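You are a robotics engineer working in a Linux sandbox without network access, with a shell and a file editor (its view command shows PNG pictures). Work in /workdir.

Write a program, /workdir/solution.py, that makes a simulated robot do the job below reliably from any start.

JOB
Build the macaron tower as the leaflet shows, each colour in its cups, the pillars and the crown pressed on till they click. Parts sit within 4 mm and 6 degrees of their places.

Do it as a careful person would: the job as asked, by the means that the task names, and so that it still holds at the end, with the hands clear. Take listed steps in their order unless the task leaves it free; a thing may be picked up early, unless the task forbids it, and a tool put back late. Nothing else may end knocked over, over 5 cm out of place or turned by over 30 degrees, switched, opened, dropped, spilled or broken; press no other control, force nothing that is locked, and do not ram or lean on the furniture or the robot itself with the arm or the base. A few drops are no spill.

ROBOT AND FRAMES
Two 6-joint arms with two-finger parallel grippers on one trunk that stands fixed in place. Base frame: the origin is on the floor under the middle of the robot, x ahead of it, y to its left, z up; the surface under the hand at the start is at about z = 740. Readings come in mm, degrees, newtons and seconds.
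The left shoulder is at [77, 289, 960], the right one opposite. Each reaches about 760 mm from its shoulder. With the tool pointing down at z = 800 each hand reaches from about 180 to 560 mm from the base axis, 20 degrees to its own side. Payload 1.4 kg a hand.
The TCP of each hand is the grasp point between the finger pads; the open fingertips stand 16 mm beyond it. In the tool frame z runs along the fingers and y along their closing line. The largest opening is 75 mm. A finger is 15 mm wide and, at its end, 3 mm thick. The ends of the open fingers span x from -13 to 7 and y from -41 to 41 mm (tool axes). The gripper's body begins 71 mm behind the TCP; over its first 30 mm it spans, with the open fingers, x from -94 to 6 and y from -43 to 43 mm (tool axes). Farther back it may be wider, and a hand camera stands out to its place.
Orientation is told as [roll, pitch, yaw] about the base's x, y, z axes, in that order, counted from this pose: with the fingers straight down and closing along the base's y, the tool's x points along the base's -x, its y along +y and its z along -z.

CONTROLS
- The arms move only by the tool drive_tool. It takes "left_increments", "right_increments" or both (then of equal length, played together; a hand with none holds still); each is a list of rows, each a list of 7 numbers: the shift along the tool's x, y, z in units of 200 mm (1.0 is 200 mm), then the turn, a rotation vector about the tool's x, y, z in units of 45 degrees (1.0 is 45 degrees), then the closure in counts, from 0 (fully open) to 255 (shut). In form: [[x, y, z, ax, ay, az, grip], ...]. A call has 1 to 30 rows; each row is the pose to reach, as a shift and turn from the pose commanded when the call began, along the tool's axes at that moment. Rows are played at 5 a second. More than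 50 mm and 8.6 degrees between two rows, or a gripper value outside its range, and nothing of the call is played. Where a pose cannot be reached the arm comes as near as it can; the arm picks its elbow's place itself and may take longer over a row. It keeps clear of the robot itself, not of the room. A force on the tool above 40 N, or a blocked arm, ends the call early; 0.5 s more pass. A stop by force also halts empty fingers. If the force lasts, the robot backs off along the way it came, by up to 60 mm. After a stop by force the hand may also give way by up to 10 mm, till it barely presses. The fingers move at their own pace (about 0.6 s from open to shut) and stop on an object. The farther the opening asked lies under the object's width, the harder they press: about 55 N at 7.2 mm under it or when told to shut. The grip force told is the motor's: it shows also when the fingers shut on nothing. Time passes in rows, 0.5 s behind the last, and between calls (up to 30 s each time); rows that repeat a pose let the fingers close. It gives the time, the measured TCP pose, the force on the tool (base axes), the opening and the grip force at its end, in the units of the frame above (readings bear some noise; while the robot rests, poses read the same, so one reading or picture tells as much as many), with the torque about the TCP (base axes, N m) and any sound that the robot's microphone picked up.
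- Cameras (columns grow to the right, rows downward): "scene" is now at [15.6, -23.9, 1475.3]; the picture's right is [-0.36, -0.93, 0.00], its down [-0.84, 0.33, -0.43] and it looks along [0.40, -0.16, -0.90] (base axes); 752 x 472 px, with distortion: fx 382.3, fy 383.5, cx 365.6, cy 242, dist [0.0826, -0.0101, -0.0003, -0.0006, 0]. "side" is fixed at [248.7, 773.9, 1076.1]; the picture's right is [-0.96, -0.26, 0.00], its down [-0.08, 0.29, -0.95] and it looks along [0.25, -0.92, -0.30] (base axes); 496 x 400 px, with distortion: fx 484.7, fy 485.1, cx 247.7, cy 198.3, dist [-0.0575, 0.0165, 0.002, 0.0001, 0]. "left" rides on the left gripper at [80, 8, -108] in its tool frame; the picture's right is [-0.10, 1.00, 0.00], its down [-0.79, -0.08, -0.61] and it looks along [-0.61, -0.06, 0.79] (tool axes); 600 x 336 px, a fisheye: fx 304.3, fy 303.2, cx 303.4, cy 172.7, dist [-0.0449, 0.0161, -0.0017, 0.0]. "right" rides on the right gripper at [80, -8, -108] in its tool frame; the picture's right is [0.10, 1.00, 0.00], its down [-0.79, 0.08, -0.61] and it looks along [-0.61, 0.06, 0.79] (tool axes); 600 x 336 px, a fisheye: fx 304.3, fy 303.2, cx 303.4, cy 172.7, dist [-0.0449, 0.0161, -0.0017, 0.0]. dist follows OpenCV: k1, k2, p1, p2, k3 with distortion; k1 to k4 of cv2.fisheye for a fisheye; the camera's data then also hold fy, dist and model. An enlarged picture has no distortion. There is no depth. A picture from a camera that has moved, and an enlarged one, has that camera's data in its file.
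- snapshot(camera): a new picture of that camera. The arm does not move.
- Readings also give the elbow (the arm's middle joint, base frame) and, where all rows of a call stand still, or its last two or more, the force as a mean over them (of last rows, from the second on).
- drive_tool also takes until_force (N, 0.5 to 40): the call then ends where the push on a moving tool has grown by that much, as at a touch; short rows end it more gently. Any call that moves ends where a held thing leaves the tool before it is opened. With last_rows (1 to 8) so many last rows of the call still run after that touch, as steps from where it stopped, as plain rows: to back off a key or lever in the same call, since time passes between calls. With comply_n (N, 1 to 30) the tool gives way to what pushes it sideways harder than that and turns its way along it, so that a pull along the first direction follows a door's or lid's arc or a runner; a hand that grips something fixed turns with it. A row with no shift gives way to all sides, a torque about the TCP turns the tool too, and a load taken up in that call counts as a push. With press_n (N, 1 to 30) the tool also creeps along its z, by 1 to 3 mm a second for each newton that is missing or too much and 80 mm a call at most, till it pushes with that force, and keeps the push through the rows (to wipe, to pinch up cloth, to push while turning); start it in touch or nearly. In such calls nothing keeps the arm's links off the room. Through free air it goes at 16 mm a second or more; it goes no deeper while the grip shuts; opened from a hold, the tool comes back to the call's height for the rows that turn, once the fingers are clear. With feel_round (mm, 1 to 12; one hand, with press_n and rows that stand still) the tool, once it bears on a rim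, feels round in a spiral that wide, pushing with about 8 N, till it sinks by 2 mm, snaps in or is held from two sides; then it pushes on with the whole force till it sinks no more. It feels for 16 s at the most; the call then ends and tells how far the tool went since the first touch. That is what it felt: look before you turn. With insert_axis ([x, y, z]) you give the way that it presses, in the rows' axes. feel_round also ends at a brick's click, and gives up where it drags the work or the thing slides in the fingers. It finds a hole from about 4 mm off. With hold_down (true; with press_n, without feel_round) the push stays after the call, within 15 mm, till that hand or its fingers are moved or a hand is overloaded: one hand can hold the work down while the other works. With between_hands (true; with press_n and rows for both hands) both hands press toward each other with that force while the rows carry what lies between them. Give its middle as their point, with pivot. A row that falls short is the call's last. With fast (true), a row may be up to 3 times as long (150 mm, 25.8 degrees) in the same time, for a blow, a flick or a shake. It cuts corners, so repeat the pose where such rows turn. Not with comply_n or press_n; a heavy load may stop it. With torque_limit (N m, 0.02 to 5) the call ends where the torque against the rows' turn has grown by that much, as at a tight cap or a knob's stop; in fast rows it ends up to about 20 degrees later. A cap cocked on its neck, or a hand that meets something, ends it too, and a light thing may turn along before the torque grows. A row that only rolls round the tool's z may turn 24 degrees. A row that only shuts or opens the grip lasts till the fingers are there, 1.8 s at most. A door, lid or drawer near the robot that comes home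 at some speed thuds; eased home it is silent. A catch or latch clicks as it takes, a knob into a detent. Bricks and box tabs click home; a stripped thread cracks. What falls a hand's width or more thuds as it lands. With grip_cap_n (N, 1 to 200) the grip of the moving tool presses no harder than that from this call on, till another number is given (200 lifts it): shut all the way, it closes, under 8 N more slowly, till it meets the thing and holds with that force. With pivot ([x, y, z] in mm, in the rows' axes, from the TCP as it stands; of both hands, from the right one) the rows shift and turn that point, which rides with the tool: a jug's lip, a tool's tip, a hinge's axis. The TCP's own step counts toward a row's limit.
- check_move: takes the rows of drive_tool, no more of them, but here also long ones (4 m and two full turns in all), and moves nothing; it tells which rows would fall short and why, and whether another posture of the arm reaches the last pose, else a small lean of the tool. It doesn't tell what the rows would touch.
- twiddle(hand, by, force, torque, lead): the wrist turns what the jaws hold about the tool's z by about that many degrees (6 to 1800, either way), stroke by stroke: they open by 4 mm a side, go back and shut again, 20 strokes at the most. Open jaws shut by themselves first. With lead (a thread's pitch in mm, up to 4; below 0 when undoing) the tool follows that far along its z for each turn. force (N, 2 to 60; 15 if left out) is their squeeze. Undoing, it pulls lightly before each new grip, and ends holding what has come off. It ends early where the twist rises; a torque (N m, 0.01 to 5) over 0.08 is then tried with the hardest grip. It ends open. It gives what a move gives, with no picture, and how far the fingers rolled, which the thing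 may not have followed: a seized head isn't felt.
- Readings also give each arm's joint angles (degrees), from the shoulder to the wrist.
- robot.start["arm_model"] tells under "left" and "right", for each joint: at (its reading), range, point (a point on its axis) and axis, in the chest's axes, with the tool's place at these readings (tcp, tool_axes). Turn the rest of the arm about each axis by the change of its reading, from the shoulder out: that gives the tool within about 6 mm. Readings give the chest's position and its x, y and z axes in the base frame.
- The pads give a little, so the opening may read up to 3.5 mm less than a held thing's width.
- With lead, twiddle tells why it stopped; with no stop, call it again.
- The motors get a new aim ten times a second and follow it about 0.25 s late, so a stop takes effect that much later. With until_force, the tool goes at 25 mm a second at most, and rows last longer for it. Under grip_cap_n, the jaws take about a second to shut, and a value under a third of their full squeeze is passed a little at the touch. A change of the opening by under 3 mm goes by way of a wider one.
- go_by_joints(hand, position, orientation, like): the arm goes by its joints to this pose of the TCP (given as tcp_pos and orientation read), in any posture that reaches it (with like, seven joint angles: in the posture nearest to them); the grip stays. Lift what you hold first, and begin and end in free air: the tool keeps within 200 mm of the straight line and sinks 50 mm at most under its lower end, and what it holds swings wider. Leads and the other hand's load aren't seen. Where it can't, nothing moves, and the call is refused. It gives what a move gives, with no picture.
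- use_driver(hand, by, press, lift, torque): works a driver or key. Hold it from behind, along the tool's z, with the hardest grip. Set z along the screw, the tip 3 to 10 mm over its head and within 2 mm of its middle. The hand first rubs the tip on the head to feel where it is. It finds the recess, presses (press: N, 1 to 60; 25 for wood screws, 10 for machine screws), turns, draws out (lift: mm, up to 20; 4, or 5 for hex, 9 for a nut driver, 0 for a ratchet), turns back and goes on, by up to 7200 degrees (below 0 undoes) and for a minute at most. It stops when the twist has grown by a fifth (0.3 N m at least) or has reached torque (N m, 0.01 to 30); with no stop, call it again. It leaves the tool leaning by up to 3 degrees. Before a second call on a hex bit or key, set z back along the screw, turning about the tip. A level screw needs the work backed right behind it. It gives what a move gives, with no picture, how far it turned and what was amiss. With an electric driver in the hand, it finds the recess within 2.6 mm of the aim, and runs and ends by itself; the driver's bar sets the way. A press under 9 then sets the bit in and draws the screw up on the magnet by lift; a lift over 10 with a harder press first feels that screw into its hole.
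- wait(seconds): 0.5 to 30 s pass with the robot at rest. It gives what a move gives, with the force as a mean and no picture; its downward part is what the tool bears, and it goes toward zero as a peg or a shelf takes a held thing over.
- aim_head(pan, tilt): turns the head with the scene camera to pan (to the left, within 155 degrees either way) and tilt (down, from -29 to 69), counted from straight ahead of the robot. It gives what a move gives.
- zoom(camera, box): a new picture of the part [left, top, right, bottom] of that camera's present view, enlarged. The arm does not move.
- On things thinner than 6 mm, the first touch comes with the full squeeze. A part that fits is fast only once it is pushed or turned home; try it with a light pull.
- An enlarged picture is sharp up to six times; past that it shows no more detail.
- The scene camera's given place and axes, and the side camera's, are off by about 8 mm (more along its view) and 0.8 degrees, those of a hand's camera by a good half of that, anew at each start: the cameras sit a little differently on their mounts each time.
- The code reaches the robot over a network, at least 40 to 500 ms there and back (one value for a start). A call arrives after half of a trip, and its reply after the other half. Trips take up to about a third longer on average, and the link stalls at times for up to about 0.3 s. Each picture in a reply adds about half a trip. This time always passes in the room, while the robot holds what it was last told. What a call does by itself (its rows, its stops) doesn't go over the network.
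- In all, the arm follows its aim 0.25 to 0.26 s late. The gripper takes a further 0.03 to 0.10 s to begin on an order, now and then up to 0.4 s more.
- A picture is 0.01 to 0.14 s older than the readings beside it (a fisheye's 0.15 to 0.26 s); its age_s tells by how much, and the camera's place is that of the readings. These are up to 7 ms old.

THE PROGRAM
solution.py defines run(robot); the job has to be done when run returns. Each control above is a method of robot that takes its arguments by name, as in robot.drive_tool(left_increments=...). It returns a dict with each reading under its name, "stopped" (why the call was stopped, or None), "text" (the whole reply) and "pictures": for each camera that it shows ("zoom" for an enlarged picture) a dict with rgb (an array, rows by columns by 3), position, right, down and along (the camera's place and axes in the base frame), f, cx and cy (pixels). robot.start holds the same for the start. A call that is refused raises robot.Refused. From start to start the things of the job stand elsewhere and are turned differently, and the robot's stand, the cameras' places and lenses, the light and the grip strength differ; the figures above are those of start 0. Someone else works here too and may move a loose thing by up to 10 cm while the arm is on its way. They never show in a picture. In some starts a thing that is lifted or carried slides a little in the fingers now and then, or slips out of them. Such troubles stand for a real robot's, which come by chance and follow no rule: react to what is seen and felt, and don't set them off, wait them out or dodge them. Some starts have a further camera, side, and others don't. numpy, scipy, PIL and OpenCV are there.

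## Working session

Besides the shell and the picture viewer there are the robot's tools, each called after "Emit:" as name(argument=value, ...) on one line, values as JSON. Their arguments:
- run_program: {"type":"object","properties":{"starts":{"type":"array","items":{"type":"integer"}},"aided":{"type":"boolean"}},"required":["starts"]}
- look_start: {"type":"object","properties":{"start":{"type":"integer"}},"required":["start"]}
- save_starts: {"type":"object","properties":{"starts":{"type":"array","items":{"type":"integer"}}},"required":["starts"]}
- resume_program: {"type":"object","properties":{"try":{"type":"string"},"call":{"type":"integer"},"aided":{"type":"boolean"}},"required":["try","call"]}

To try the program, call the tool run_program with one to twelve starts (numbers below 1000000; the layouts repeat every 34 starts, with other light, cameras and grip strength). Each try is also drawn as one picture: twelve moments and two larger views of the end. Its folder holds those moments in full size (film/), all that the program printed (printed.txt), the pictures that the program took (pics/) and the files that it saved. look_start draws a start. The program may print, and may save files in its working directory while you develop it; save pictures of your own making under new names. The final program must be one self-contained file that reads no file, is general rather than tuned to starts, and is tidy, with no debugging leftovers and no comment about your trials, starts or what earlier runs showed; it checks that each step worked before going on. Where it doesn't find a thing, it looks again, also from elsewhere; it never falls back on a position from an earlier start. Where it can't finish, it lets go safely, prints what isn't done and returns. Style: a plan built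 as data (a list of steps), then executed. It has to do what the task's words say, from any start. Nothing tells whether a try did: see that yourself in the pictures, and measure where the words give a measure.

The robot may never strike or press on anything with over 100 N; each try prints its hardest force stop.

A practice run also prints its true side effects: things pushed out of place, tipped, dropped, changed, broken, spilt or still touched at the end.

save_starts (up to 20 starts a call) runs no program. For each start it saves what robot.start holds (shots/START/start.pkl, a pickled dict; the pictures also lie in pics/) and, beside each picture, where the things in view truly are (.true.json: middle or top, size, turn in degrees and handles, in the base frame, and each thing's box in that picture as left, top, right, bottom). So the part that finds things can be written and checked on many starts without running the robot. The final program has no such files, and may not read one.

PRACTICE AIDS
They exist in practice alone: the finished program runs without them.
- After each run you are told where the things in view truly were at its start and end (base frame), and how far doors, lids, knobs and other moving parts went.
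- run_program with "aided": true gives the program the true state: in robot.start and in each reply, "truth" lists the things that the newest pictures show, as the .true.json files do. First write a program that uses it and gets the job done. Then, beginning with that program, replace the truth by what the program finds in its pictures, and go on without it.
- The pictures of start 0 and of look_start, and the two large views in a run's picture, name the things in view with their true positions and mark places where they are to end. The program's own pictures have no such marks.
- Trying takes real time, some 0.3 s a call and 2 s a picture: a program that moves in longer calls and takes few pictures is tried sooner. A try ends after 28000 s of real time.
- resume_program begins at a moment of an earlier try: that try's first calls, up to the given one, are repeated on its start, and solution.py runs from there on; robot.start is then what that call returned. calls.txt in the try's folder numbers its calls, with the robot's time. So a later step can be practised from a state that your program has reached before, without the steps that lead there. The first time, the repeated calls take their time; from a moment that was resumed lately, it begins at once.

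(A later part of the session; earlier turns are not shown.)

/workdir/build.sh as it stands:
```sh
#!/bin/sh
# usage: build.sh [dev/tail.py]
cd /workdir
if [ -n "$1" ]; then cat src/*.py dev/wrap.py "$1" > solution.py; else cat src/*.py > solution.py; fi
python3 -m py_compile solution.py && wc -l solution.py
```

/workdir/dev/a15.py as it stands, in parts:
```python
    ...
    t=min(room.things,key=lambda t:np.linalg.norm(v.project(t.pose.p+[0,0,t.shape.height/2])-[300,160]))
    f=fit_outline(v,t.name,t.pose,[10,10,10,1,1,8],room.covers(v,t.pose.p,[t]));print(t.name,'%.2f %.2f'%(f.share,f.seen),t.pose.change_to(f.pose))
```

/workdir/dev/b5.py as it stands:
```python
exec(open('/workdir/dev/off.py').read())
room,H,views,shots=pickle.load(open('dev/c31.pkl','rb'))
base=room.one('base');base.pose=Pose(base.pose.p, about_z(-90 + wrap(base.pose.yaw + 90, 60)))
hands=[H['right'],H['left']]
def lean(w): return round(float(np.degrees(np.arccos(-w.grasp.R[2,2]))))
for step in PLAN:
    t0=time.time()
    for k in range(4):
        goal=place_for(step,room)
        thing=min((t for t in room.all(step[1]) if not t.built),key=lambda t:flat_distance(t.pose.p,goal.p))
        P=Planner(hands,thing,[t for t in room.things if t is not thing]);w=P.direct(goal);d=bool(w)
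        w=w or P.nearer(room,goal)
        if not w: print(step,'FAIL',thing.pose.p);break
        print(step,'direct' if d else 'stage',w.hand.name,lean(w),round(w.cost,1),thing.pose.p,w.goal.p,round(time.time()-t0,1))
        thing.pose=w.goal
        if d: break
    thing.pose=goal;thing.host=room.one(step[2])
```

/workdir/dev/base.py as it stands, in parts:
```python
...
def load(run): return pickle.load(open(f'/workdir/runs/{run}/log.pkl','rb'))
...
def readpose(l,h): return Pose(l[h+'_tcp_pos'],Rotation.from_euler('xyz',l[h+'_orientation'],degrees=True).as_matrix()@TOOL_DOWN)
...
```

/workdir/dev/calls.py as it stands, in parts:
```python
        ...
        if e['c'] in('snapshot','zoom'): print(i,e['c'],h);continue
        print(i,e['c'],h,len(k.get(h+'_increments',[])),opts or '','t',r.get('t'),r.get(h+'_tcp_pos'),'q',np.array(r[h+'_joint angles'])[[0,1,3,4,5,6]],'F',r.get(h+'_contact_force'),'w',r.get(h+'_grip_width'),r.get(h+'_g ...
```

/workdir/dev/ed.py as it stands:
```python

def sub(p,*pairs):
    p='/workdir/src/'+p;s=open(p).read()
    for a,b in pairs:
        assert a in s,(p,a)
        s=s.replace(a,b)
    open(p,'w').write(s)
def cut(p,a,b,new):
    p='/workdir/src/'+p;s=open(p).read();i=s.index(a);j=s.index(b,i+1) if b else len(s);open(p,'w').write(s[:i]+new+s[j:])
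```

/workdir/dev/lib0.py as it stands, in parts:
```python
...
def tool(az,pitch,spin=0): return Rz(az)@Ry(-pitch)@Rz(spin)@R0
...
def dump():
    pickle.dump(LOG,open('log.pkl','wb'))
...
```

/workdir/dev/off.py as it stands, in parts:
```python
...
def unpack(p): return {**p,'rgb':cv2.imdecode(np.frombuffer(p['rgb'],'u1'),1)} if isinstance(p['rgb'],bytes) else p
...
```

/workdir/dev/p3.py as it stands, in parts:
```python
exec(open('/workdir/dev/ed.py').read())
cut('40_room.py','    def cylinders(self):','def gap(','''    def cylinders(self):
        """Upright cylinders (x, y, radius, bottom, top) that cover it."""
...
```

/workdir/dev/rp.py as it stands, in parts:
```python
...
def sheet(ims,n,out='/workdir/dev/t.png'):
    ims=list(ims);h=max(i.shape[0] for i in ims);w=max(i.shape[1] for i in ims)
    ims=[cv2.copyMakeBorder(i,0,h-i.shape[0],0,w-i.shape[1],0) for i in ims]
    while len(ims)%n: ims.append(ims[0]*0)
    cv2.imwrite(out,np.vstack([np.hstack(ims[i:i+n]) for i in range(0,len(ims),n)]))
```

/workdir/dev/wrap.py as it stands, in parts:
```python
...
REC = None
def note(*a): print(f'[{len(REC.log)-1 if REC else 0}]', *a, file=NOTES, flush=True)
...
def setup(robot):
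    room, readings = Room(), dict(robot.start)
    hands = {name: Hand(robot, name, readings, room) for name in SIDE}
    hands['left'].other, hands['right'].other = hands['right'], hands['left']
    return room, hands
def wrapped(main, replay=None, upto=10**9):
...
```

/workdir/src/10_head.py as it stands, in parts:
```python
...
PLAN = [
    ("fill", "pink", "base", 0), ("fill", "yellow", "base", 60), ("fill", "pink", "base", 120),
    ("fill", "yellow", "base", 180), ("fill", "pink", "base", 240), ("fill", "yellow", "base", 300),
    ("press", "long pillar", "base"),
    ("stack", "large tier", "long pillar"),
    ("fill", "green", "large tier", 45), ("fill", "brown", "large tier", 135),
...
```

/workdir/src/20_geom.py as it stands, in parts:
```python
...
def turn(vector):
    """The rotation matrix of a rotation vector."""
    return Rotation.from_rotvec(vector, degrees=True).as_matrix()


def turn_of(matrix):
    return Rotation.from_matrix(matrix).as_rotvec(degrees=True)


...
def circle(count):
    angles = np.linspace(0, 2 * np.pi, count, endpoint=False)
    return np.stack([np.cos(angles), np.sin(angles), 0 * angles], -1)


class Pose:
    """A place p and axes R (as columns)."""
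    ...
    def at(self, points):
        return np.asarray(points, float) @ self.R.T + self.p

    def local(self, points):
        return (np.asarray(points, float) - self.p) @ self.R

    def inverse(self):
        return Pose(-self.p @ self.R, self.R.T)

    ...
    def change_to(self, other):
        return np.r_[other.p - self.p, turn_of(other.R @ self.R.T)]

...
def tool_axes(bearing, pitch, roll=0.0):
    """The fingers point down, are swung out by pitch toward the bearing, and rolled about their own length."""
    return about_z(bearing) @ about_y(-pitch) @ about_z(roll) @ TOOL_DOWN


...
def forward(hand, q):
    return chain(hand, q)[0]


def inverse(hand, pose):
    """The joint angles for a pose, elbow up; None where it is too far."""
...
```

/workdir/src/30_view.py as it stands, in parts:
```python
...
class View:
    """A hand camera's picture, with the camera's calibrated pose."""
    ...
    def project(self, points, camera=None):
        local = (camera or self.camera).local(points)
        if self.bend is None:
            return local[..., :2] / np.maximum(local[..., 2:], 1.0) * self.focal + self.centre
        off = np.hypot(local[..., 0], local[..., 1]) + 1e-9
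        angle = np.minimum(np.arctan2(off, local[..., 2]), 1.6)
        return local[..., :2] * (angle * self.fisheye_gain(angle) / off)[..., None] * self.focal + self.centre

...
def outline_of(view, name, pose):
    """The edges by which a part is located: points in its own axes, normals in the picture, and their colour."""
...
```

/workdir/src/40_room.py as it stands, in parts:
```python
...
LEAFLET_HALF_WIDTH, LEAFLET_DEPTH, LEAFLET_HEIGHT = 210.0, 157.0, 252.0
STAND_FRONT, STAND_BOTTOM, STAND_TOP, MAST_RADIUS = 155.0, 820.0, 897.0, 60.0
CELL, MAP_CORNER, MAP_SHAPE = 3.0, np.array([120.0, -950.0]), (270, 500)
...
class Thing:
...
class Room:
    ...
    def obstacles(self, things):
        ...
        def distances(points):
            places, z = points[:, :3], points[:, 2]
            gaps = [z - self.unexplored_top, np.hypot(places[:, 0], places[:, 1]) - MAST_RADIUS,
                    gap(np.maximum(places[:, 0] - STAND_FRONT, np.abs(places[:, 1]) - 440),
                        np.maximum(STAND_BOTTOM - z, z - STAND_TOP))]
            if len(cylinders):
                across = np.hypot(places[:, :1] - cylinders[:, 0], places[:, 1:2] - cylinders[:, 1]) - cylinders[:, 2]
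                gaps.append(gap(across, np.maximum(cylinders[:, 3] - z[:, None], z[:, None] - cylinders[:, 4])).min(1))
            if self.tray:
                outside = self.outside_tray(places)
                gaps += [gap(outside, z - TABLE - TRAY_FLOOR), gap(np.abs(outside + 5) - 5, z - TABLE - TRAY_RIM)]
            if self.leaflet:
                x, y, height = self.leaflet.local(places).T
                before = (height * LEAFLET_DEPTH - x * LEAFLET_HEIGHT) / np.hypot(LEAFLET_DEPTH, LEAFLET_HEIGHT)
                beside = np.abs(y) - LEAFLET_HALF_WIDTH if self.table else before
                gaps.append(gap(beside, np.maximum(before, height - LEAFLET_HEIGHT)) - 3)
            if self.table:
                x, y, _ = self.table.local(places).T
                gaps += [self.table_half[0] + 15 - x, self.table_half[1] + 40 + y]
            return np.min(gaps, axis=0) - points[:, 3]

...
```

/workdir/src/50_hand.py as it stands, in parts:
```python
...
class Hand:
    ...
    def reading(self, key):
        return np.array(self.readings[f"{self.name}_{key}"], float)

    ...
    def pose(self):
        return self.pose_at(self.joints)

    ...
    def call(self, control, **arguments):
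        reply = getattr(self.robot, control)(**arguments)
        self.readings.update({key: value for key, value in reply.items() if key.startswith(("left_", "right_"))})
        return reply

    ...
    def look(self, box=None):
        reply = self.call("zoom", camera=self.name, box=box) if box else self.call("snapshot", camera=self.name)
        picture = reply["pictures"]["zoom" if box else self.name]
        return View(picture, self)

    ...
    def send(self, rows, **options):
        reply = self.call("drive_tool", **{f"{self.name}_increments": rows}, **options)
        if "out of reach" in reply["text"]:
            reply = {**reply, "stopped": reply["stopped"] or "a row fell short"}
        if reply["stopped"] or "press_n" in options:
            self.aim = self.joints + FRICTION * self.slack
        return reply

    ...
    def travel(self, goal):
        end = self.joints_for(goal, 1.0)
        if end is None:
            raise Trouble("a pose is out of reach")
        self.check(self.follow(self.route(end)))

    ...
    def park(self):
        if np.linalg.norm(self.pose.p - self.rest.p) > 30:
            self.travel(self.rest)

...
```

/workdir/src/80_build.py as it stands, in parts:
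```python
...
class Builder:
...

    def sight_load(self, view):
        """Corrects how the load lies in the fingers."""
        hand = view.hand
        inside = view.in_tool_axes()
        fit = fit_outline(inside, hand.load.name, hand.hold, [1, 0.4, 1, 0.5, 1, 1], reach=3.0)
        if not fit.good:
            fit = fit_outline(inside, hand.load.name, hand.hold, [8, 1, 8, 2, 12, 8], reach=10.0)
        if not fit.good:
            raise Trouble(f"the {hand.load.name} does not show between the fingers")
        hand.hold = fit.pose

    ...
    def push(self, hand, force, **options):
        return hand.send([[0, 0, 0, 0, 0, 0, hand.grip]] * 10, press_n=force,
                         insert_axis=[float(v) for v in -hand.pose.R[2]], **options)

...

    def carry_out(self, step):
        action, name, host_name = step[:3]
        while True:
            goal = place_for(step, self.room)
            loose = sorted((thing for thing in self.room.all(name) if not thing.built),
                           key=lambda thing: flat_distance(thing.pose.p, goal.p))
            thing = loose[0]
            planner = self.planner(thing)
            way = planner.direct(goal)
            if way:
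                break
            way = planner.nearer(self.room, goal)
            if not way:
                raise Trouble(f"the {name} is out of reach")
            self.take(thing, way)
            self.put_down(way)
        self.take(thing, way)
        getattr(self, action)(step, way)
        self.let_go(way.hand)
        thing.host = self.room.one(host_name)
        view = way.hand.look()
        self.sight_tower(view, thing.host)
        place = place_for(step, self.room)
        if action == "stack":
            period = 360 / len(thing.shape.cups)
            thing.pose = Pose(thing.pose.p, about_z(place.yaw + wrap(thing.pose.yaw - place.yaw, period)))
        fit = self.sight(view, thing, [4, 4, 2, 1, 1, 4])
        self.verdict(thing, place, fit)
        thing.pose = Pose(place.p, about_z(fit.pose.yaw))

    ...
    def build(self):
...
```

```bash
cd /workdir && cat dev/e2.py | head -30; cat > dev/e6.py <<'E'
def main(robot):
    room, hands = setup(robot)
    h=hands['right']
    def rows(poses,origin):
        out=[]
        for p in poses:
            s=origin.inverse()@p; out.append([*map(float,s.p/200),*map(float,turn_of(s.R)/45),0])
        return out
    o=h.read_pose
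    import re
    first=True
    for y,z,b,l in [(-77,764,0,0),(-77,800,0,0),(-77,840,0,0),(-77,880,0,0),(-77,730,0,0),(-77,764,90,0),(-77,764,135,0),(-77,764,160,0),(-77,764,0,-15),(-77,764,0,-28),(-77,764,160,20),(-77,764,135,20),(-200,764,0,0),(-200,764,90,0),(-200,764,130,0),(-200,764,130,20),(-200,764,0,-28),(0,764,0,0),(0,764,90,0),(0,764,165,0),(-420,764,0,0),(-500,764,0,0)]:
        R=tool_axes(b,l)
        poses=[Pose([330,y,940],R)]+[Pose([x,y,z],R) for x in range(330,135,-7)]
        r=robot.check_move(right_increments=rows(poses,o))
        if first: note(r['text'][:1500], [k for k in r]); first=False
        note(y,z,b,l,r['text'][:260].replace('\n',' | '))
run = wrapped(main)
E
./build.sh dev/e6.py
```

```text
def px(pic,P):
    X=np.array(P)-pic['position']; z=X@pic['along']
    return np.array([pic['f']*(X@pic['right'])/z+pic['cx'],pic['f']*(X@pic['down'])/z+pic['cy']]),pic['f']/z
def run(robot):
    b=Bot(robot); h='left'; side=robot.start['pictures']['side']
    def sidezoom(P,half):
        u,s=px(side,P); k=half*s; b.zoom('side',[u[0]-k*1.24,u[1]-k,u[0]+k*1.24,u[1]+k])
    b.go('right',[260,-470,980],tool(0,0))
    b.go(h,[330,330,900],tool(0,0)); b.show(h); sidezoom([340,330,970],110)
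    b.move(h,[330,330,900],tool(0,0,90),grip=100); b.show(h); sidezoom([330,330,970],110)
    b.move(h,[330,330,900],tool(0,0,90),grip=255,hold=5); b.show(h); sidezoom([330,330,920],45)
    b.move(h,[330,330,900],tool(0,0,0),grip=255); b.show(h); sidezoom([330,330,920],45)
    b.zoom(h,[200,70,400,270])
    b.move(h,[450,235,850],tool(-10,0,0),grip=0); b.show(h)
    b.move(h,[620,290,850],tool(0,60,0),grip=0); b.show(h)
    for z in (830,810,800,790,780,775,770,765,760):
        r=b.move(h,[620,290,z],step=5,until_force=12); b.show(h)
        if r['stopped']: print(r['text']); break
    sidezoom([540,290,790],110)
    b.snap(h)
    print(robot.check_move(left_increments=[[0,0,0.8,0,0,0,0]])['text'])
    dump()
1597 solution.py
```

Emit:
run_program(starts=[31])

```text
start 31: the program ran to its end; ended at 4 s after 22 calls; force stops 0; side effects: none; picture: runs/013_start31/film.png
truly, at the start (base frame, mm): tower base middle [289.0, -247.0, 762.0], turned 179.0 degrees; large tier middle [303.0, -618.0, 751.0], turned -102.0 degrees; small tier middle [515.0, -674.0, 751.0], turned 20.0 degrees; pink display macaron middle [187.0, -77.0, 755.0], turned 77.0 degrees; yellow display macaron middle [360.0, 227.0, 753.0], turned -170.0 degrees; pink display macaron middle [385.0, 45.0, 757.0], turned -90.0 degrees; yellow display macaron middle [512.0, 227.0, 753.0], turned 72.0 degrees; pink display macaron middle [285.0, -20.0, 757.0], turned -159.0 degrees; yellow display macaron middle [603.0, 214.0, 753.0], turned -123.0 degrees; green display macaron middle [432.0, -45.0, 757.0], turned -3.0 degrees; brown display macaron middle [626.0, -1.0, 753.0], turned 41.0 degrees; green display macaron middle [542.0, 102.0, 757.0], turned -107.0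 degrees; brown display macaron middle [230.0, 129.0, 757.0], turned -159.0 degrees; purple display macaron middle [344.0, 105.0, 757.0], turned -95.0 degrees; purple display macaron middle [267.0, 208.0, 753.0], turned -156.0 degrees; purple display macaron middle [426.0, -132.0, 753.0], turned -93.0 degrees
truly, at the end (base frame, mm): tower base middle [289.0, -247.0, 762.0], turned 179.0 degrees; large tier middle [303.0, -618.0, 751.0], turned -102.0 degrees; small tier middle [515.0, -674.0, 751.0], turned 20.0 degrees; pink display macaron middle [187.0, -77.0, 755.0], turned 77.0 degrees; yellow display macaron middle [360.0, 227.0, 753.0], turned -170.0 degrees; pink display macaron middle [385.0, 45.0, 757.0], turned -90.0 degrees; yellow display macaron middle [512.0, 227.0, 753.0], turned 72.0 degrees; pink display macaron middle [285.0, -20.0, 757.0], turned -159.0 degrees; yellow display macaron middle [603.0, 214.0, 753.0], turned -123.0 degrees; green display macaron middle [432.0, -45.0, 757.0], turned -3.0 degrees; brown display macaron middle [626.0, -1.0, 753.0], turned 41.0 degrees; green display macaron middle [542.0, 102.0, 757.0], turned -107.0 degrees; brown display macaron middle [230.0, 129.0, 757.0], turned -159.0 degrees; purple display macaron middle [344.0, 105.0, 757.0], turned -95.0 degrees; purple display macaron middle [267.0, 208.0, 753.0], turned -156.0 degrees; purple display macaron middle [426.0, -132.0, 753.0], turned -93.0 degrees
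calls 23 wall 11 in robot 11
```

```bash
cd /workdir && head -c 700 runs/013_start31/notes.txt; echo; python3 - <<'E'
import pickle,re
L=pickle.load(open('/workdir/runs/013_start31/log.pkl','rb'))
C=[(-77,764,0,0),(-77,800,0,0),(-77,840,0,0),(-77,880,0,0),(-77,730,0,0),(-77,764,90,0),(-77,764,135,0),(-77,764,160,0),(-77,764,0,-15),(-77,764,0,-28),(-77,764,160,20),(-77,764,135,20),(-200,764,0,0),(-200,764,90,0),(-200,764,130,0),(-200,764,130,20),(-200,764,0,-28),(0,764,0,0),(0,764,90,0),(0,764,165,0),(-420,764,0,0),(-500,764,0,0)]
for c,e in zip(C,L[1:]):
    t=e['r']['text']
    m=re.findall(r'row (\d+): ([^;]*)',t)
    print(c,[(330-7*(int(a)-2),b[:34]) for a,b in m][:3])
E
```

```text
[1] right hand would fall short: row 26, 27, 28, 29 (row 26: the arm would meet the robot's body; short by 9.0 mm and 0.0 degrees; no clear posture reaches the last pose from here) ['stopped', 'text', 'right hand would fall short', 'pictures']
[1] -77 764 0 0 right hand would fall short: row 26, 27, 28, 29 (row 26: the arm would meet the robot's body; short by 9.0 mm and 0.0 degrees; no clear posture reaches the last pose from here)
[2] -77 800 0 0 right hand would fall short: row 26, 27, 28, 29 (row 26: the arm would meet the robot's body; short by 9.0 mm and 0.0 degrees; no clear posture reaches the last pose from here)
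[3] -77 840 0 0 right hand would fall short: row 26, 27, 28, 29 (row 2
(-77, 764, 0, 0) [(162, "the arm would meet the robot's bod")]
(-77, 800, 0, 0) [(162, "the arm would meet the robot's bod")]
(-77, 840, 0, 0) [(162, "the arm would meet the robot's bod")]
(-77, 880, 0, 0) []
(-77, 730, 0, 0) [(260, "the arm would meet the robot's bod")]
(-77, 764, 90, 0) [(218, "the arm would meet the robot's bod")]
(-77, 764, 135, 0) [(267, "the arm would meet the robot's bod")]
(-77, 764, 160, 0) [(267, "the arm would meet the robot's bod")]
(-77, 764, 0, -15) [(155, "the arm would meet the robot's bod")]
(-77, 764, 0, -28) [(337, 'joint 4 at its end (1 is at the sh')]
(-77, 764, 160, 20) [(337, 'joint 6 at its end (1 is at the sh')]
(-77, 764, 135, 20) [(246, "the arm would meet the robot's bod")]
(-200, 764, 0, 0) [(183, "the arm would meet the robot's bod")]
(-200, 764, 90, 0) [(218, "the arm would meet the robot's bod")]
(-200, 764, 130, 0) [(267, "the arm would meet the robot's bod")]
(-200, 764, 130, 20) [(246, "the arm would meet the robot's bod")]
(-200, 764, 0, -28) [(337, 'joint 4 at its end (1 is at the sh')]
(0, 764, 0, 0) [(337, 'the arm would meet the other arm')]
(0, 764, 90, 0) [(337, 'the arm would meet the other arm')]
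(0, 764, 165, 0) [(337, 'the arm would meet the other arm')]
(-420, 764, 0, 0) [(162, "the arm would meet the robot's bod")]
(-500, 764, 0, 0) []
```

```bash
cd /workdir && cat > dev/e6.py <<'E'
def main(robot):
    room, hands = setup(robot)
    h=hands['right']; hands['left'].park()
    import re
    def rows(poses,origin,g):
        out=[]
        for p in poses:
            s=origin.inverse()@p; out.append([*map(float,s.p/200),*map(float,turn_of(s.R)/45),g])
        return out
    o=h.read_pose
    def scan(tag,R,a,b,g=0):
        P=np.linspace(a,b,28)
        poses=[Pose([330,a[1],940],R)]+[Pose(p,R) for p in P]
        t=robot.check_move(right_increments=rows(poses,o,g))['text']
        m=re.findall(r'row (\d+): ([^;]*)',t)
        note(tag,(P[int(m[0][0])-2],m[0][1][:36]) if m else 'free')
    R=tool_axes(0,0)
    scan('tips down x125',R,[125,-60,885],[125,-60,831])
    scan('tips down x145',R,[145,-60,885],[145,-60,831])
    for x in (190,215,240,255): scan(f'camera down x{x}',R,[x,-60,775],[x,-60,721])
    scan('front 800',R,[185,-60,800],[158,-60,800])
    scan('front 764',R,[185,-60,764],[158,-60,764])
    scan('front 764 y100',R,[185,40,764],[158,40,764])
    scan('front cam',R,[280,-60,720],[253,-60,720])
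    scan('front cam 700',R,[280,-60,700],[226,-60,700])
    scan('front cam 670',R,[280,-60,670],[226,-60,670])
    scan('front b90',tool_axes(90,0),[235,-60,764],[181,-60,764])
    scan('front b90 shut',tool_axes(90,0),[235,-60,764],[181,-60,764],100)
    for y in (-150,-200,-260,-300,-340,-400): scan(f'y{y}',R,[260,y,764],[152,y,764])
    scan('side',R,[140,-520,800],[140,-412,800])
    h.travel(Pose([260,-60,1000],tool_axes(0,0))); h.look()
    h.travel(Pose([200,-60,920],tool_axes(60,0))); h.look()
run = wrapped(main)
E
./build.sh dev/e6.py
```

```text
1612 solution.py
```

Emit:
run_program(starts=[31])

```text
start 31: the program ran to its end; ended at 12 s after 26 calls; force stops 0; side effects: none; picture: runs/014_start31/film.png
truly, at the start (base frame, mm): tower base middle [289.0, -247.0, 762.0], turned 179.0 degrees; large tier middle [303.0, -618.0, 751.0], turned -102.0 degrees; small tier middle [515.0, -674.0, 751.0], turned 20.0 degrees; pink display macaron middle [187.0, -77.0, 755.0], turned 77.0 degrees; yellow display macaron middle [360.0, 227.0, 753.0], turned -170.0 degrees; pink display macaron middle [385.0, 45.0, 757.0], turned -90.0 degrees; yellow display macaron middle [512.0, 227.0, 753.0], turned 72.0 degrees; pink display macaron middle [285.0, -20.0, 757.0], turned -159.0 degrees; yellow display macaron middle [603.0, 214.0, 753.0], turned -123.0 degrees; green display macaron middle [432.0, -45.0, 757.0], turned -3.0 degrees; brown display macaron middle [626.0, -1.0, 753.0], turned 41.0 degrees; green display macaron middle [542.0, 102.0, 757.0], turned -107.0 degrees; brown display macaron middle [230.0, 129.0, 757.0], turned -159.0 degrees; purple display macaron middle [344.0, 105.0, 757.0], turned -95.0 degrees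; purple display macaron middle [267.0, 208.0, 753.0], turned -156.0 degrees; purple display macaron middle [426.0, -132.0, 753.0], turned -93.0 degrees
truly, at the end (base frame, mm): tower base middle [289.0, -247.0, 762.0], turned 179.0 degrees; large tier middle [303.0, -618.0, 751.0], turned -102.0 degrees; small tier middle [515.0, -674.0, 751.0], turned 20.0 degrees; pink display macaron middle [187.0, -77.0, 755.0], turned 77.0 degrees; yellow display macaron middle [360.0, 227.0, 753.0], turned -170.0 degrees; pink display macaron middle [385.0, 45.0, 757.0], turned -90.0 degrees; yellow display macaron middle [512.0, 227.0, 753.0], turned 72.0 degrees; pink display macaron middle [285.0, -20.0, 757.0], turned -159.0 degrees; yellow display macaron middle [603.0, 214.0, 753.0], turned -123.0 degrees; green display macaron middle [432.0, -45.0, 757.0], turned -3.0 degrees; brown display macaron middle [626.0, -1.0, 753.0], turned 41.0 degrees; green display macaron middle [542.0, 102.0, 757.0], turned -107.0 degrees; brown display macaron middle [230.0, 129.0, 757.0], turned -159.0 degrees; purple display macaron middle [344.0, 105.0, 757.0], turned -95.0 degrees; purple display macaron middle [267.0, 208.0, 753.0], turned -156.0 degrees; purple display macaron middle [426.0, -132.0, 753.0], turned -93.0 degrees
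calls 27 wall 21 in robot 21
```

```bash
cd /workdir && cat runs/014_start31/notes.txt
```

```text
[2] tips down x125 (array([125., -60., 871.]), "the arm would meet the robot's body")
[3] tips down x145 (array([145., -60., 871.]), "the arm would meet the robot's body")
[4] camera down x190 (array([190., -60., 751.]), "the arm would meet the robot's body")
[5] camera down x215 (array([215., -60., 751.]), "the arm would meet the robot's body")
[6] camera down x240 (array([240., -60., 749.]), "the arm would meet the robot's body")
[7] camera down x255 (array([255., -60., 745.]), "the arm would meet the robot's body")
[8] front 800 (array([167., -60., 800.]), "the arm would meet the robot's body")
[9] front 764 (array([167., -60., 764.]), "the arm would meet the robot's body")
[10] front 764 y100 (array([167.,  40., 764.]), "the arm would meet the robot's body")
[11] front cam (array([263., -60., 720.]), "the arm would meet the robot's body")
[12] front cam 700 (array([262., -60., 700.]), "the arm would meet the robot's body")
[13] front cam 670 (array([262., -60., 670.]), "the arm would meet the robot's body")
[14] front b90 (array([223., -60., 764.]), "the arm would meet the robot's body")
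[15] front b90 shut (array([223., -60., 764.]), "the arm would meet the robot's body")
[16] y-150 (array([ 164., -150.,  764.]), "the arm would meet the robot's body")
[17] y-200 (array([ 184., -200.,  764.]), "the arm would meet the robot's body")
[18] y-260 (array([ 196., -260.,  764.]), "the arm would meet the robot's body")
[19] y-300 (array([ 200., -300.,  764.]), "the arm would meet the robot's body")
[20] y-340 (array([ 196., -340.,  764.]), "the arm would meet the robot's body")
[21] y-400 (array([ 168., -400.,  764.]), "the arm would meet the robot's body")
[22] side (array([ 140., -492.,  800.]), "the arm would meet the robot's body")
```

```bash
cd /workdir && cat > dev/p4.py <<'E'
exec(open('/workdir/dev/ed.py').read())
sub('40_room.py',('STAND_FRONT, STAND_BOTTOM, STAND_TOP, MAST_RADIUS = 155.0, 820.0, 897.0, 60.0','STAND_FRONT, STAND_TOP, MAST_RADIUS = 155.0, 852.0, 60.0'),
('''np.abs(places[:, 1]) - 440),
                        np.maximum(STAND_BOTTOM - z, z - STAND_TOP))]''','''np.abs(places[:, 1]) - 435), z - STAND_TOP)]'''))
E
python3 dev/p4.py; python3 dev/b5.py | head -3
cat > dev/full.py <<'E'
REPLAY, UPTO, STATE = None, 10**9, None
exec(open('/workdir/dev/cfg.py').read())
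def pz(p): return None if p is None else (p.p.copy(), p.R.copy())
def zp(t): return None if t is None else Pose(*t)
def dump_state(b):
    r=b.room; ix=lambda t: None if t is None or t not in r.things else r.things.index(t)
    return dict(things=[(t.name,pz(t.pose),ix(t.host)) for t in r.things], furn=[pz(r.tray),pz(r.leaflet),pz(r.table)], half=r.table_half, top=r.unexplored_top,
        hands={h.name:dict(errors=h.errors,mount=pz(h.mount),cast=h.cast,grip=h.grip,load=ix(h.load),hold=pz(h.hold),aim=h.aim,slack=h.slack) for h in b.hands}, readings={k:v for k,v in b.hands[0].readings.items() if k.startswith(('left_','right_'))})
def load_state(b,s):
    r=b.room; r.things=[Thing(n,zp(p)) for n,p,_ in s['things']]
    for t,(_,_,h) in zip(r.things,s['things']): t.host=None if h is None else r.things[h]
    r.tray,r.leaflet,r.table=map(zp,s['furn']); r.table_half=s['half']; r.unexplored_top=s['top']
    for h in b.hands:
        d=s['hands'][h.name]; h.errors,h.mount,h.cast,h.grip,h.hold,h.aim,h.slack=d['errors'],zp(d['mount']),d['cast'],d['grip'],zp(d['hold']),d['aim'],d['slack']
        h.load=None if d['load'] is None else r.things[d['load']]
STATES={}; VIEWS={}; BUILDER=None
def trace(owner,name,before=None,after=None):
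    f=owner[name] if isinstance(owner,dict) else getattr(owner,name)
    def g(*a,**k):
        c=before(*a,**k) if before else None
        try: r=f(*a,**k)
        except Trouble as e:
            if not getattr(e,'told',0): note('  !! TROUBLE in',name,':',e); e.told=1
            raise
        if after: after(r,c,*a,**k)
        return r
    owner.__setitem__(name,g) if isinstance(owner,dict) else setattr(owner,name,g)
def leanof(w): return round(float(np.degrees(np.arccos(-w.grasp.R[2,2]))))
def step_begin(b,step):
    STATES[len(REC.log)-1]=dict(dump_state(b),step=PLAN.index(step)); pickle.dump(STATES,open('states.pkl','wb')); note('STEP',PLAN.index(step),step,'t',REC.log[-1]['r'].get('t'))
trace(Builder,'carry_out',step_begin)
trace(Builder,'take',lambda b,t,w: note(' take',t.name,t.pose.p,w.hand.name,'lean',leanof(w),'cost %.1f'%w.cost,'->',w.goal.p),lambda r,c,b,t,w: note('  held w',w.hand.opening,'off',(w.grasp@w.hand.hold).p))
trace(Builder,'sight',None,lambda f,c,b,v,t,*a,**k: note('  sight',t.name,t.pose.change_to(f.pose),'%.2f %.2f'%(f.share,f.seen)))
trace(Builder,'sight_load',lambda b,v: v.hand.hold,lambda r,c,b,v: note('  load',c.change_to(v.hand.hold)))
trace(Hand,'lower',None,lambda r,c,h,g,*a,**k: note('  lowered',g.change_to(h.pose),'F',h.reading('contact_force')))
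trace(Hand,'settle',None,lambda r,c,h,g,*a,**k: note('  settled',g.change_to(h.pose)[:3]))
def after_look(v,c,h,*a,**k): VIEWS[len(REC.log)-1]=dump_state(BUILDER); pickle.dump(VIEWS,open('views.pkl','wb'))
trace(Hand,'look',None,after_look)
def after_call(r,c,h,control,**k):
    extra=[l for l in r.get('text','').split('\n') if l and not l.startswith(('t:','left_','right_','chest','head','left j','right j'))]
    if control=='drive_tool' and (extra or 'press_n' in k): note('  >>',{a:b for a,b in k.items() if 'incre' not in a and a!='insert_axis'},*extra,'at',h.pose.p,'F',h.reading('contact_force'))
trace(Hand,'call',None,after_call)
if hasattr(Builder,'verdict'): trace(Builder,'verdict',lambda b,t,p,f: note('  VERDICT',t.name,p.change_to(f.pose),'%.2f %.2f'%(f.share,f.seen)))
exec(open('/workdir/dev/more.py').read())
def main(robot):
    global BUILDER, survey, PLAN_TODO
    b=BUILDER=Builder(robot)
    if STATE:
        s=pickle.load(open(f'/workdir/runs/{STATE[0]}/states.pkl','rb'))[STATE[1]]; load_state(b,s)
        todo=PLAN[s['step']:]
        if len(STATE)>2: todo=todo[:STATE[2]]
        for step in todo: b.carry_out(step)
    else: b.build()
    return b
run = wrapped(main, REPLAY, UPTO)
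E
echo "" > dev/cfg.py; echo "" > dev/more.py; ./build.sh dev/full.py
```

```text
('fill', 'pink', 'base', 0) direct right 0 3.6 [180.07 -73.5  742.08] [ 316.83 -302.59  758.12] 0.2
('fill', 'yellow', 'base', 60) direct right 30 8.1 [350.68 233.09 740.49] [ 350.99 -243.79  758.12] 0.2
('fill', 'pink', 'base', 120) direct right 0 0.9 [277.42 -15.28 743.72] [ 317.14 -184.81  758.12] 0.2
1633 solution.py
```

Emit:
run_program(starts=[31,0], aided=true)

```text
start 31: the program ran to its end; ended at 103 s after 50 calls; force stops 0; side effects: none; picture: runs/015_start31/film.png
truly, at the start (base frame, mm): tower base middle [289.0, -247.0, 762.0], turned 179.0 degrees; large tier middle [303.0, -618.0, 751.0], turned -102.0 degrees; small tier middle [515.0, -674.0, 751.0], turned 20.0 degrees; pink display macaron middle [187.0, -77.0, 755.0], turned 77.0 degrees; yellow display macaron middle [360.0, 227.0, 753.0], turned -170.0 degrees; pink display macaron middle [385.0, 45.0, 757.0], turned -90.0 degrees; yellow display macaron middle [512.0, 227.0, 753.0], turned 72.0 degrees; pink display macaron middle [285.0, -20.0, 757.0], turned -159.0 degrees; yellow display macaron middle [603.0, 214.0, 753.0], turned -123.0 degrees; green display macaron middle [432.0, -45.0, 757.0], turned -3.0 degrees; brown display macaron middle [626.0, -1.0, 753.0], turned 41.0 degrees; green display macaron middle [542.0, 102.0, 757.0], turned -107.0 degrees; brown display macaron middle [230.0, 129.0, 757.0], turned -159.0 degrees; purple display macaron middle [344.0, 105.0, 757.0], turned -95.0 degrees; purple display macaron middle [267.0, 208.0, 753.0], turned -156.0 degrees; purple display macaron middle [426.0, -132.0, 753.0], turned -93.0 degrees
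truly, at the end (base frame, mm): tower base middle [289.0, -247.0, 762.0], turned 179.0 degrees; large tier middle [303.0, -618.0, 751.0], turned -102.0 degrees; small tier middle [515.0, -674.0, 751.0], turned 20.0 degrees; pink display macaron middle [187.0, -77.0, 755.0], turned 77.0 degrees; yellow display macaron middle [360.0, 227.0, 753.0], turned -170.0 degrees; pink display macaron middle [385.0, 45.0, 757.0], turned -90.0 degrees; yellow display macaron middle [512.0, 227.0, 753.0], turned 72.0 degrees; pink display macaron middle [285.0, -20.0, 757.0], turned -159.0 degrees; yellow display macaron middle [603.0, 214.0, 753.0], turned -123.0 degrees; green display macaron middle [432.0, -45.0, 757.0], turned -3.0 degrees; brown display macaron middle [626.0, -1.0, 753.0], turned 41.0 degrees; green display macaron middle [542.0, 102.0, 757.0], turned -107.0 degrees; brown display macaron middle [230.0, 129.0, 757.0], turned -159.0 degrees; purple display macaron middle [344.0, 105.0, 757.0], turned -95.0 degrees; purple display macaron middle [267.0, 208.0, 753.0], turned -156.0 degrees; purple display macaron middle [426.0, -132.0, 753.0], turned -93.0 degrees
Traceback (most recent call last):
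  File "solution.py", line 1575, in run
    try: main(REC)
         ~~~~^^^^^
  File "solution.py", line 1631, in main
    else: b.build()
          ~~~~~~~^^
  File "solution.py", line 1525, in build
    self.carry_out(step)
    ~~~~~~~~~~~~~~^^^^^^
  File "solution.py", line 1599, in g
    try: r=f(*a,**k)
           ~^^^^^^^^
  File "solution.py", line 1503, in carry_out
    self.take(thing, way)
    ~~~~~~~~~^^^^^^^^^^^^
  File "solution.py", line 1599, in g
    try: r=f(*a,**k)
           ~^^^^^^^^
  File "solution.py", line 1425, in take
    raise Trouble(f"the {thing.name} is not where it was")
<run_path>.Trouble: the pink is not where it was
calls 51 wall 111 in robot 94

start 0: the program ran to its end; ended at 129 s after 68 calls; force stops 0; side effects: none; picture: runs/015_start0/film.png
truly, at the start (base frame, mm): tower base middle [411.0, -205.0, 762.0], turned -93.0 degrees; large tier middle [350.0, -520.0, 751.0], turned -10.0 degrees; small tier middle [588.0, -599.0, 751.0], turned 65.0 degrees; pink display macaron middle [358.0, 138.0, 757.0], turned -20.0 degrees; yellow display macaron middle [569.0, 234.0, 753.0], turned 107.0 degrees; pink display macaron middle [660.0, 197.0, 753.0], turned 171.0 degrees; yellow display macaron middle [402.0, 30.0, 757.0], turned -178.0 degrees; pink display macaron middle [438.0, -53.0, 753.0], turned 47.0 degrees; yellow display macaron middle [687.0, 12.0, 753.0], turned -34.0 degrees; green display macaron middle [424.0, 90.0, 757.0], turned -164.0 degrees; brown display macaron middle [354.0, 276.0, 753.0], turned 60.0 degrees; green display macaron middle [675.0, 103.0, 753.0], turned -19.0 degrees; brown display macaron middle [264.0, -95.0, 753.0], turned 61.0 degrees; purple display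 macaron middle [271.0, 276.0, 753.0], turned 70.0 degrees; purple display macaron middle [534.0, 23.0, 757.0], turned 132.0 degrees; purple display macaron middle [536.0, 118.0, 757.0], turned 45.0 degrees
truly, at the end (base frame, mm): tower base middle [411.0, -205.0, 762.0], turned -93.0 degrees; large tier middle [350.0, -520.0, 751.0], turned -10.0 degrees; small tier middle [588.0, -599.0, 751.0], turned 65.0 degrees; pink display macaron middle [358.0, 138.0, 757.0], turned -20.0 degrees; yellow display macaron middle [569.0, 234.0, 753.0], turned 107.0 degrees; pink display macaron middle [660.0, 197.0, 753.0], turned 171.0 degrees; yellow display macaron middle [477.0, 30.0, 757.0], turned -174.0 degrees; pink display macaron middle [407.0, -273.0, 771.0], turned 30.0 degrees; yellow display macaron middle [687.0, 12.0, 753.0], turned -34.0 degrees; green display macaron middle [424.0, 90.0, 757.0], turned -164.0 degrees; brown display macaron middle [354.0, 276.0, 753.0], turned 60.0 degrees; green display macaron middle [675.0, 103.0, 753.0], turned -19.0 degrees; brown display macaron middle [264.0, -95.0, 753.0], turned 61.0 degrees; purple display macaron middle [271.0, 276.0, 753.0], turned 70.0 degrees; purple display macaron middle [534.0, 23.0, 757.0], turned 132.0 degrees; purple display macaron middle [536.0, 118.0, 757.0], turned 45.0 degrees
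Traceback (most recent call last):
  File "solution.py", line 1575, in run
    try: main(REC)
         ~~~~^^^^^
  File "solution.py", line 1631, in main
    else: b.build()
          ~~~~~~~^^
  File "solution.py", line 1525, in build
    self.carry_out(step)
    ~~~~~~~~~~~~~~^^^^^^
  File "solution.py", line 1599, in g
    try: r=f(*a,**k)
           ~^^^^^^^^
  File "solution.py", line 1503, in carry_out
    self.take(thing, way)
    ~~~~~~~~~^^^^^^^^^^^^
  File "solution.py", line 1599, in g
    try: r=f(*a,**k)
           ~^^^^^^^^
  File "solution.py", line 1425, in take
    raise Trouble(f"the {thing.name} is not where it was")
<run_path>.Trouble: the yellow is not where it was
calls 69 wall 137 in robot 117
```

```bash
cd /workdir && cat runs/015_start31/notes.txt runs/015_start0/notes.txt; cat > dev/see.py <<'E'
# usage: see.py RUN call [call...]  : pictures of a try with the model drawn in
exec(open('/workdir/dev/off.py').read())
src=open('/workdir/dev/full.py').read();exec(src[src.index('def pz'):src.index('STATES={}')])
class FakeRobot:
    def __init__(s,start): s.start=start
_L={}
def state_at(run,call):
    if run not in _L: _L[run]=load(run),pickle.load(open(f'/workdir/runs/{run}/views.pkl','rb'))
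    L,V=_L[run];s=V[call];b=Builder(FakeRobot(dict(s['readings'])));load_state(b,s)
    e=L[call];h=[h for h in b.hands if h.name==e['k']['camera']][0]
    v=View(unpack(pic(e)),h)
    if h.load: h.load.pose=v.tool@h.hold
    return b,v,e
def annotated(run,call,k=1.5):
    b,v,e=state_at(run,call)
    im=cv2.resize(v.rgb[...,::-1].clip(0,255).astype('u1'),None,fx=k,fy=k,interpolation=cv2.INTER_CUBIC)
    for t in b.room.things:
        if v.camera.local(t.pose.p)[2]>0:
            for u in (v.project(t.pose.at(outline_of(v,t.name,t.pose)[0]))+.5)*k-.5:
                if abs(u).max()<3000: cv2.circle(im,(int(u[0]*8),int(u[1]*8)),6,(0,0,255),-1,cv2.LINE_AA,3)
    cv2.putText(im,f'{run} {call}',(5,18),0,.55,(0,255,255),1);return im
if __name__=='__main__' and len(sys.argv)>2:
    ims=[];run=None
    for a in sys.argv[1:]:
        if '_' in a: run=a
        else: ims.append(annotated(run,int(a),1.25))
    sheet(ims,min(2,len(ims)))
E
python3 dev/see.py 015_start31 50 015_start0 68 $(grep -m1 'load' runs/015_start0/notes.txt | tr -d '[' | cut -d']' -f1) $(grep -m1 'VERD' runs/015_start0/notes.txt | tr -d '[' | cut -d']' -f1)
```

```text
[47] STEP 0 ('fill', 'pink', 'base', 0) t 82.9
[47]  take pink [179.6 -74.9 741.8] right lean 0 cost 3.7 -> [ 314.6 -305.   758.2]
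[50]   sight pink [0. 0. 0. 0. 0. 0.] 0.00 1.00
[50]   !! TROUBLE in take : the pink is not where it was
[46] STEP 0 ('fill', 'pink', 'base', 0) t 79.6
[46]  take pink [430.4 -39.9 739.7] right lean 0 cost 0.5 -> [ 406.5 -261.6  757.9]
[49]   sight pink [-1.6  1.6  1.4 -0.   0.   0.1] 1.00 1.00
[53]   settled [-1.9 -0.5 -2.1]
[54]   lowered [-0.8 -1.5  2.8  0.   0.2  0.1] F [-2.9 -1.  -0.1]
[56]   held w 39.5 off [-0.4 -0.3 -2.4]
[58]   load [-0.8  0.  -0.2  0.   0.2 -0. ]
[58]   sight base [-0.6  0.5  1.  -0.   0.4  0.2] 0.99 0.70
[62]   settled [-1.7 -0.3  0.1]
[63]   lowered [ 0.2  1.2 -0.4 -0.1 -0.3 -0.2] F [1.7 0.1 0.9]
[66]   sight base [-0.3  0.3  0.4 -0.   0.4 -0. ] 0.98 0.73
[66]   sight pink [-0.8 -1.1  0.4  0.   0.  -0. ] 1.00 1.00
[66]   VERDICT pink [-0.5  0.   0.   0.   0.  74.6] 1.00 1.00
[66] STEP 1 ('fill', 'yellow', 'base', 60) t None
[66]  take yellow [391.7  42.8 744. ] right lean 0 cost 1.6 -> [ 465.1 -227.6  759.3]
[68]   sight yellow [0. 0. 0. 0. 0. 0.] 0.00 1.00
[68]   !! TROUBLE in take : the yellow is not where it was
```

View /workdir/dev/t.png

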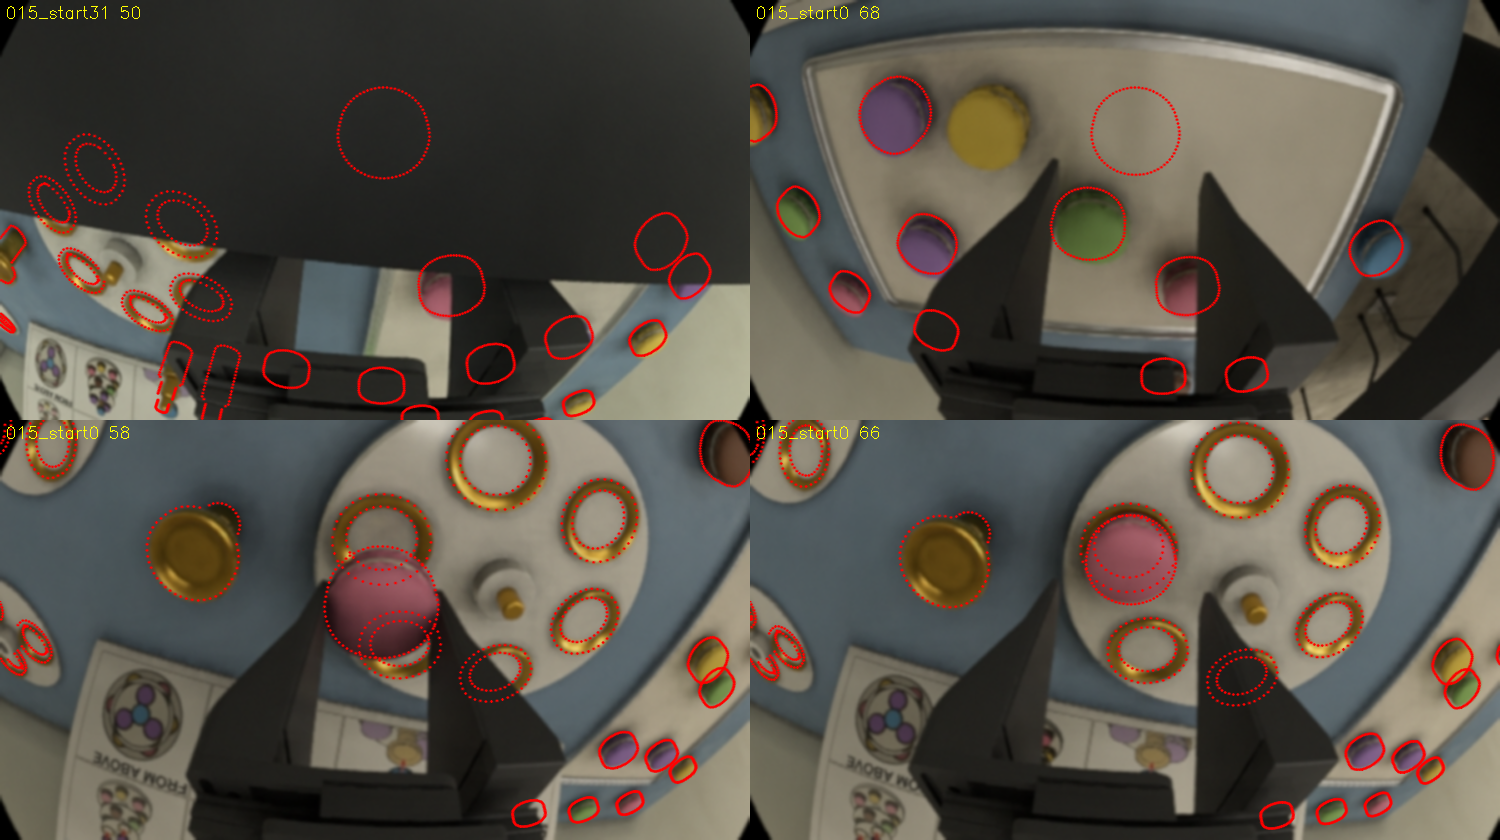

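```bash
cd /workdir && cat > dev/b6.py <<'E'
exec(open('/workdir/dev/off.py').read())
L=load(sys.argv[1]);h='right';a,b=int(sys.argv[2]),int(sys.argv[3])
cmd=readpose(L[0]['r'],h);q0=inverse(h,cmd);qm0=q0
for i,e in enumerate(L):
    k=e.get('k',{})
    if e['c']=='drive_tool' and h+'_increments' in k:
        r=k[h+'_increments'][-1];cmd=cmd@Pose(np.array(r[:3])*200,turn(np.array(r[3:6])*45))
        q=inverse(h,cmd);qm=inverse(h,readpose(e['r'],h))
        if a<=i<=b: print(i,len(k[h+'_increments']),'dcmd',q-q0,'dq',qm-qm0,'lag',q-qm)
        q0,qm0=q,qm
E
python3 dev/b6.py 015_start0 40 68
```

```text
47 1 dcmd [0. 0. 0. 0. 0. 0.] dq [ 0.04 -0.21  0.1   0.02 -0.03  0.04] lag [ 0.01 -0.35  0.06  0.37 -0.11 -0.06]
48 18 dcmd [ 73.2   55.78 -42.41 -14.53   1.27  22.11] dq [ 72.97  54.71 -41.98 -13.89   1.02  22.08] lag [ 0.24  0.71 -0.37 -0.26  0.14 -0.02]
50 5 dcmd [ 0.09  2.41  4.55 -5.72 -0.87 -0.87] dq [ 0.14  2.29  4.01 -5.77 -0.35 -0.56] lag [ 0.19  0.83  0.17 -0.22 -0.37 -0.33]
51 2 dcmd [-0.22  0.12 -1.14  0.27  0.26  0.77] dq [ 0.04  0.51 -0.9   0.21  0.02  0.44] lag [-0.07  0.44 -0.07 -0.16 -0.13  0.01]
52 2 dcmd [-0.32 -1.49  1.44 -0.39  0.17 -0.75] dq [-0.22 -0.19  0.6  -0.24 -0.01 -0.62] lag [-0.17 -0.86  0.76 -0.31  0.05 -0.13]
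53 2 dcmd [ 0.53 -0.2  -0.03  0.47  0.25  0.95] dq [ 0.24 -0.08  0.33  0.01  0.17  0.74] lag [ 0.11 -0.97  0.4   0.15  0.13  0.08]
54 4 dcmd [-0.49  1.8   0.22 -1.67 -0.68 -0.87] dq [-0.23  0.17  0.62 -1.04 -0.27 -0.53] lag [-0.14  0.66  0.   -0.48 -0.28 -0.25]
55 1 dcmd [0. 0. 0. 0. 0. 0.] dq [-0.04  0.03 -0.05 -0.41 -0.26 -0.15] lag [-0.1   0.63  0.05 -0.07 -0.02 -0.11]
56 6 dcmd [ 0.   -4.54 -4.69  7.94  0.09  0.  ] dq [ 0.03 -2.86 -3.88  7.35  0.05 -0.07] lag [-0.12 -1.04 -0.75  0.52  0.02 -0.03]
57 11 dcmd [-27.89 -24.06  44.03 -19.05  -0.16 -10.17] dq [-27.72 -25.69  42.79 -18.19   0.12 -10.03] lag [-0.29  0.59  0.49 -0.34 -0.26 -0.18]
59 5 dcmd [-0.12  2.93  2.92 -5.36 -0.28 -0.11] dq [-0.25  2.97  3.06 -5.5  -0.35 -0.15] lag [-0.16  0.55  0.35 -0.2  -0.18 -0.14]
60 2 dcmd [ 0.54 -0.39 -0.98  0.8   0.43  0.22] dq [ 0.26 -0.03 -0.06  0.28  0.12  0.06] lag [ 0.12  0.2  -0.57  0.32  0.13  0.02]
61 2 dcmd [-0.52 -0.03 -0.08 -0.8  -0.24 -0.11] dq [-0.15  0.02 -0.43 -0.3   0.04 -0.05] lag [-0.26  0.14 -0.23 -0.18 -0.14 -0.05]
62 2 dcmd [ 0.1  -0.28  1.19  0.82 -0.24  0.15] dq [-0.08  0.02  0.34  0.57 -0.31 -0.18] lag [-0.08 -0.15  0.62  0.07 -0.06  0.28]
63 4 dcmd [ 0.43  1.69  0.53 -2.69  0.8   0.54] dq [ 0.3   0.95  0.79 -2.45  0.33  0.6 ] lag [ 0.05  0.59  0.35 -0.18  0.4   0.22]
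64 1 dcmd [0. 0. 0. 0. 0. 0.] dq [-0.03  0.    0.05 -0.05 -0.   -0.03] lag [ 0.08  0.59  0.3  -0.12  0.4   0.25]
65 6 dcmd [ 0.   -6.15 -4.13  9.    0.02  0.  ] dq [-0.04 -4.59 -3.4   8.58  0.05 -0.04] lag [ 0.12 -0.98 -0.43  0.3   0.37  0.29]
67 17 dcmd [ 42.19  33.29 -55.62  23.37   0.37 -34.77] dq [ 42.02  31.47 -55.42  23.29   0.37 -34.2 ] lag [ 0.28  0.84 -0.63  0.38  0.36 -0.27]
```

```bash
cd /workdir && cat > dev/e7.py <<'E'
def main(robot):
    room, hands = setup(robot)
    h=hands['right']; hands['left'].park()
    cmd=[h.read_pose]; out=[]
    def go(q,n=1):
        s=forward('right',h.aim).inverse()@forward('right',q); h.aim=q
        h.send([[*map(float,s.p/200),*map(float,turn_of(s.R)/45),0]]*n); out.append((q,h.joints,h.readings['t'] if 0 else robot.log[-1]['r']['t']))
    for P in ([380,-200,900],):
        h.travel(Pose(P,tool_axes(15,0))); q0=h.aim.copy()
        go(q0); go(q0); go(q0)
        for k in list(range(1,6))+list(range(4,-7,-1))+list(range(-5,5)): go(q0+0.3*k*np.array([.5,1,1,1,1,1]),2)
        for k in (-2,2,0,1,-1,-2.5,0):
            go(q0+k); go(q0+k); go(q0+k)
    pickle.dump(out,open('out.pkl','wb'))
run = wrapped(main)
E
./build.sh dev/e7.py
```

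```text
1593 solution.py
```

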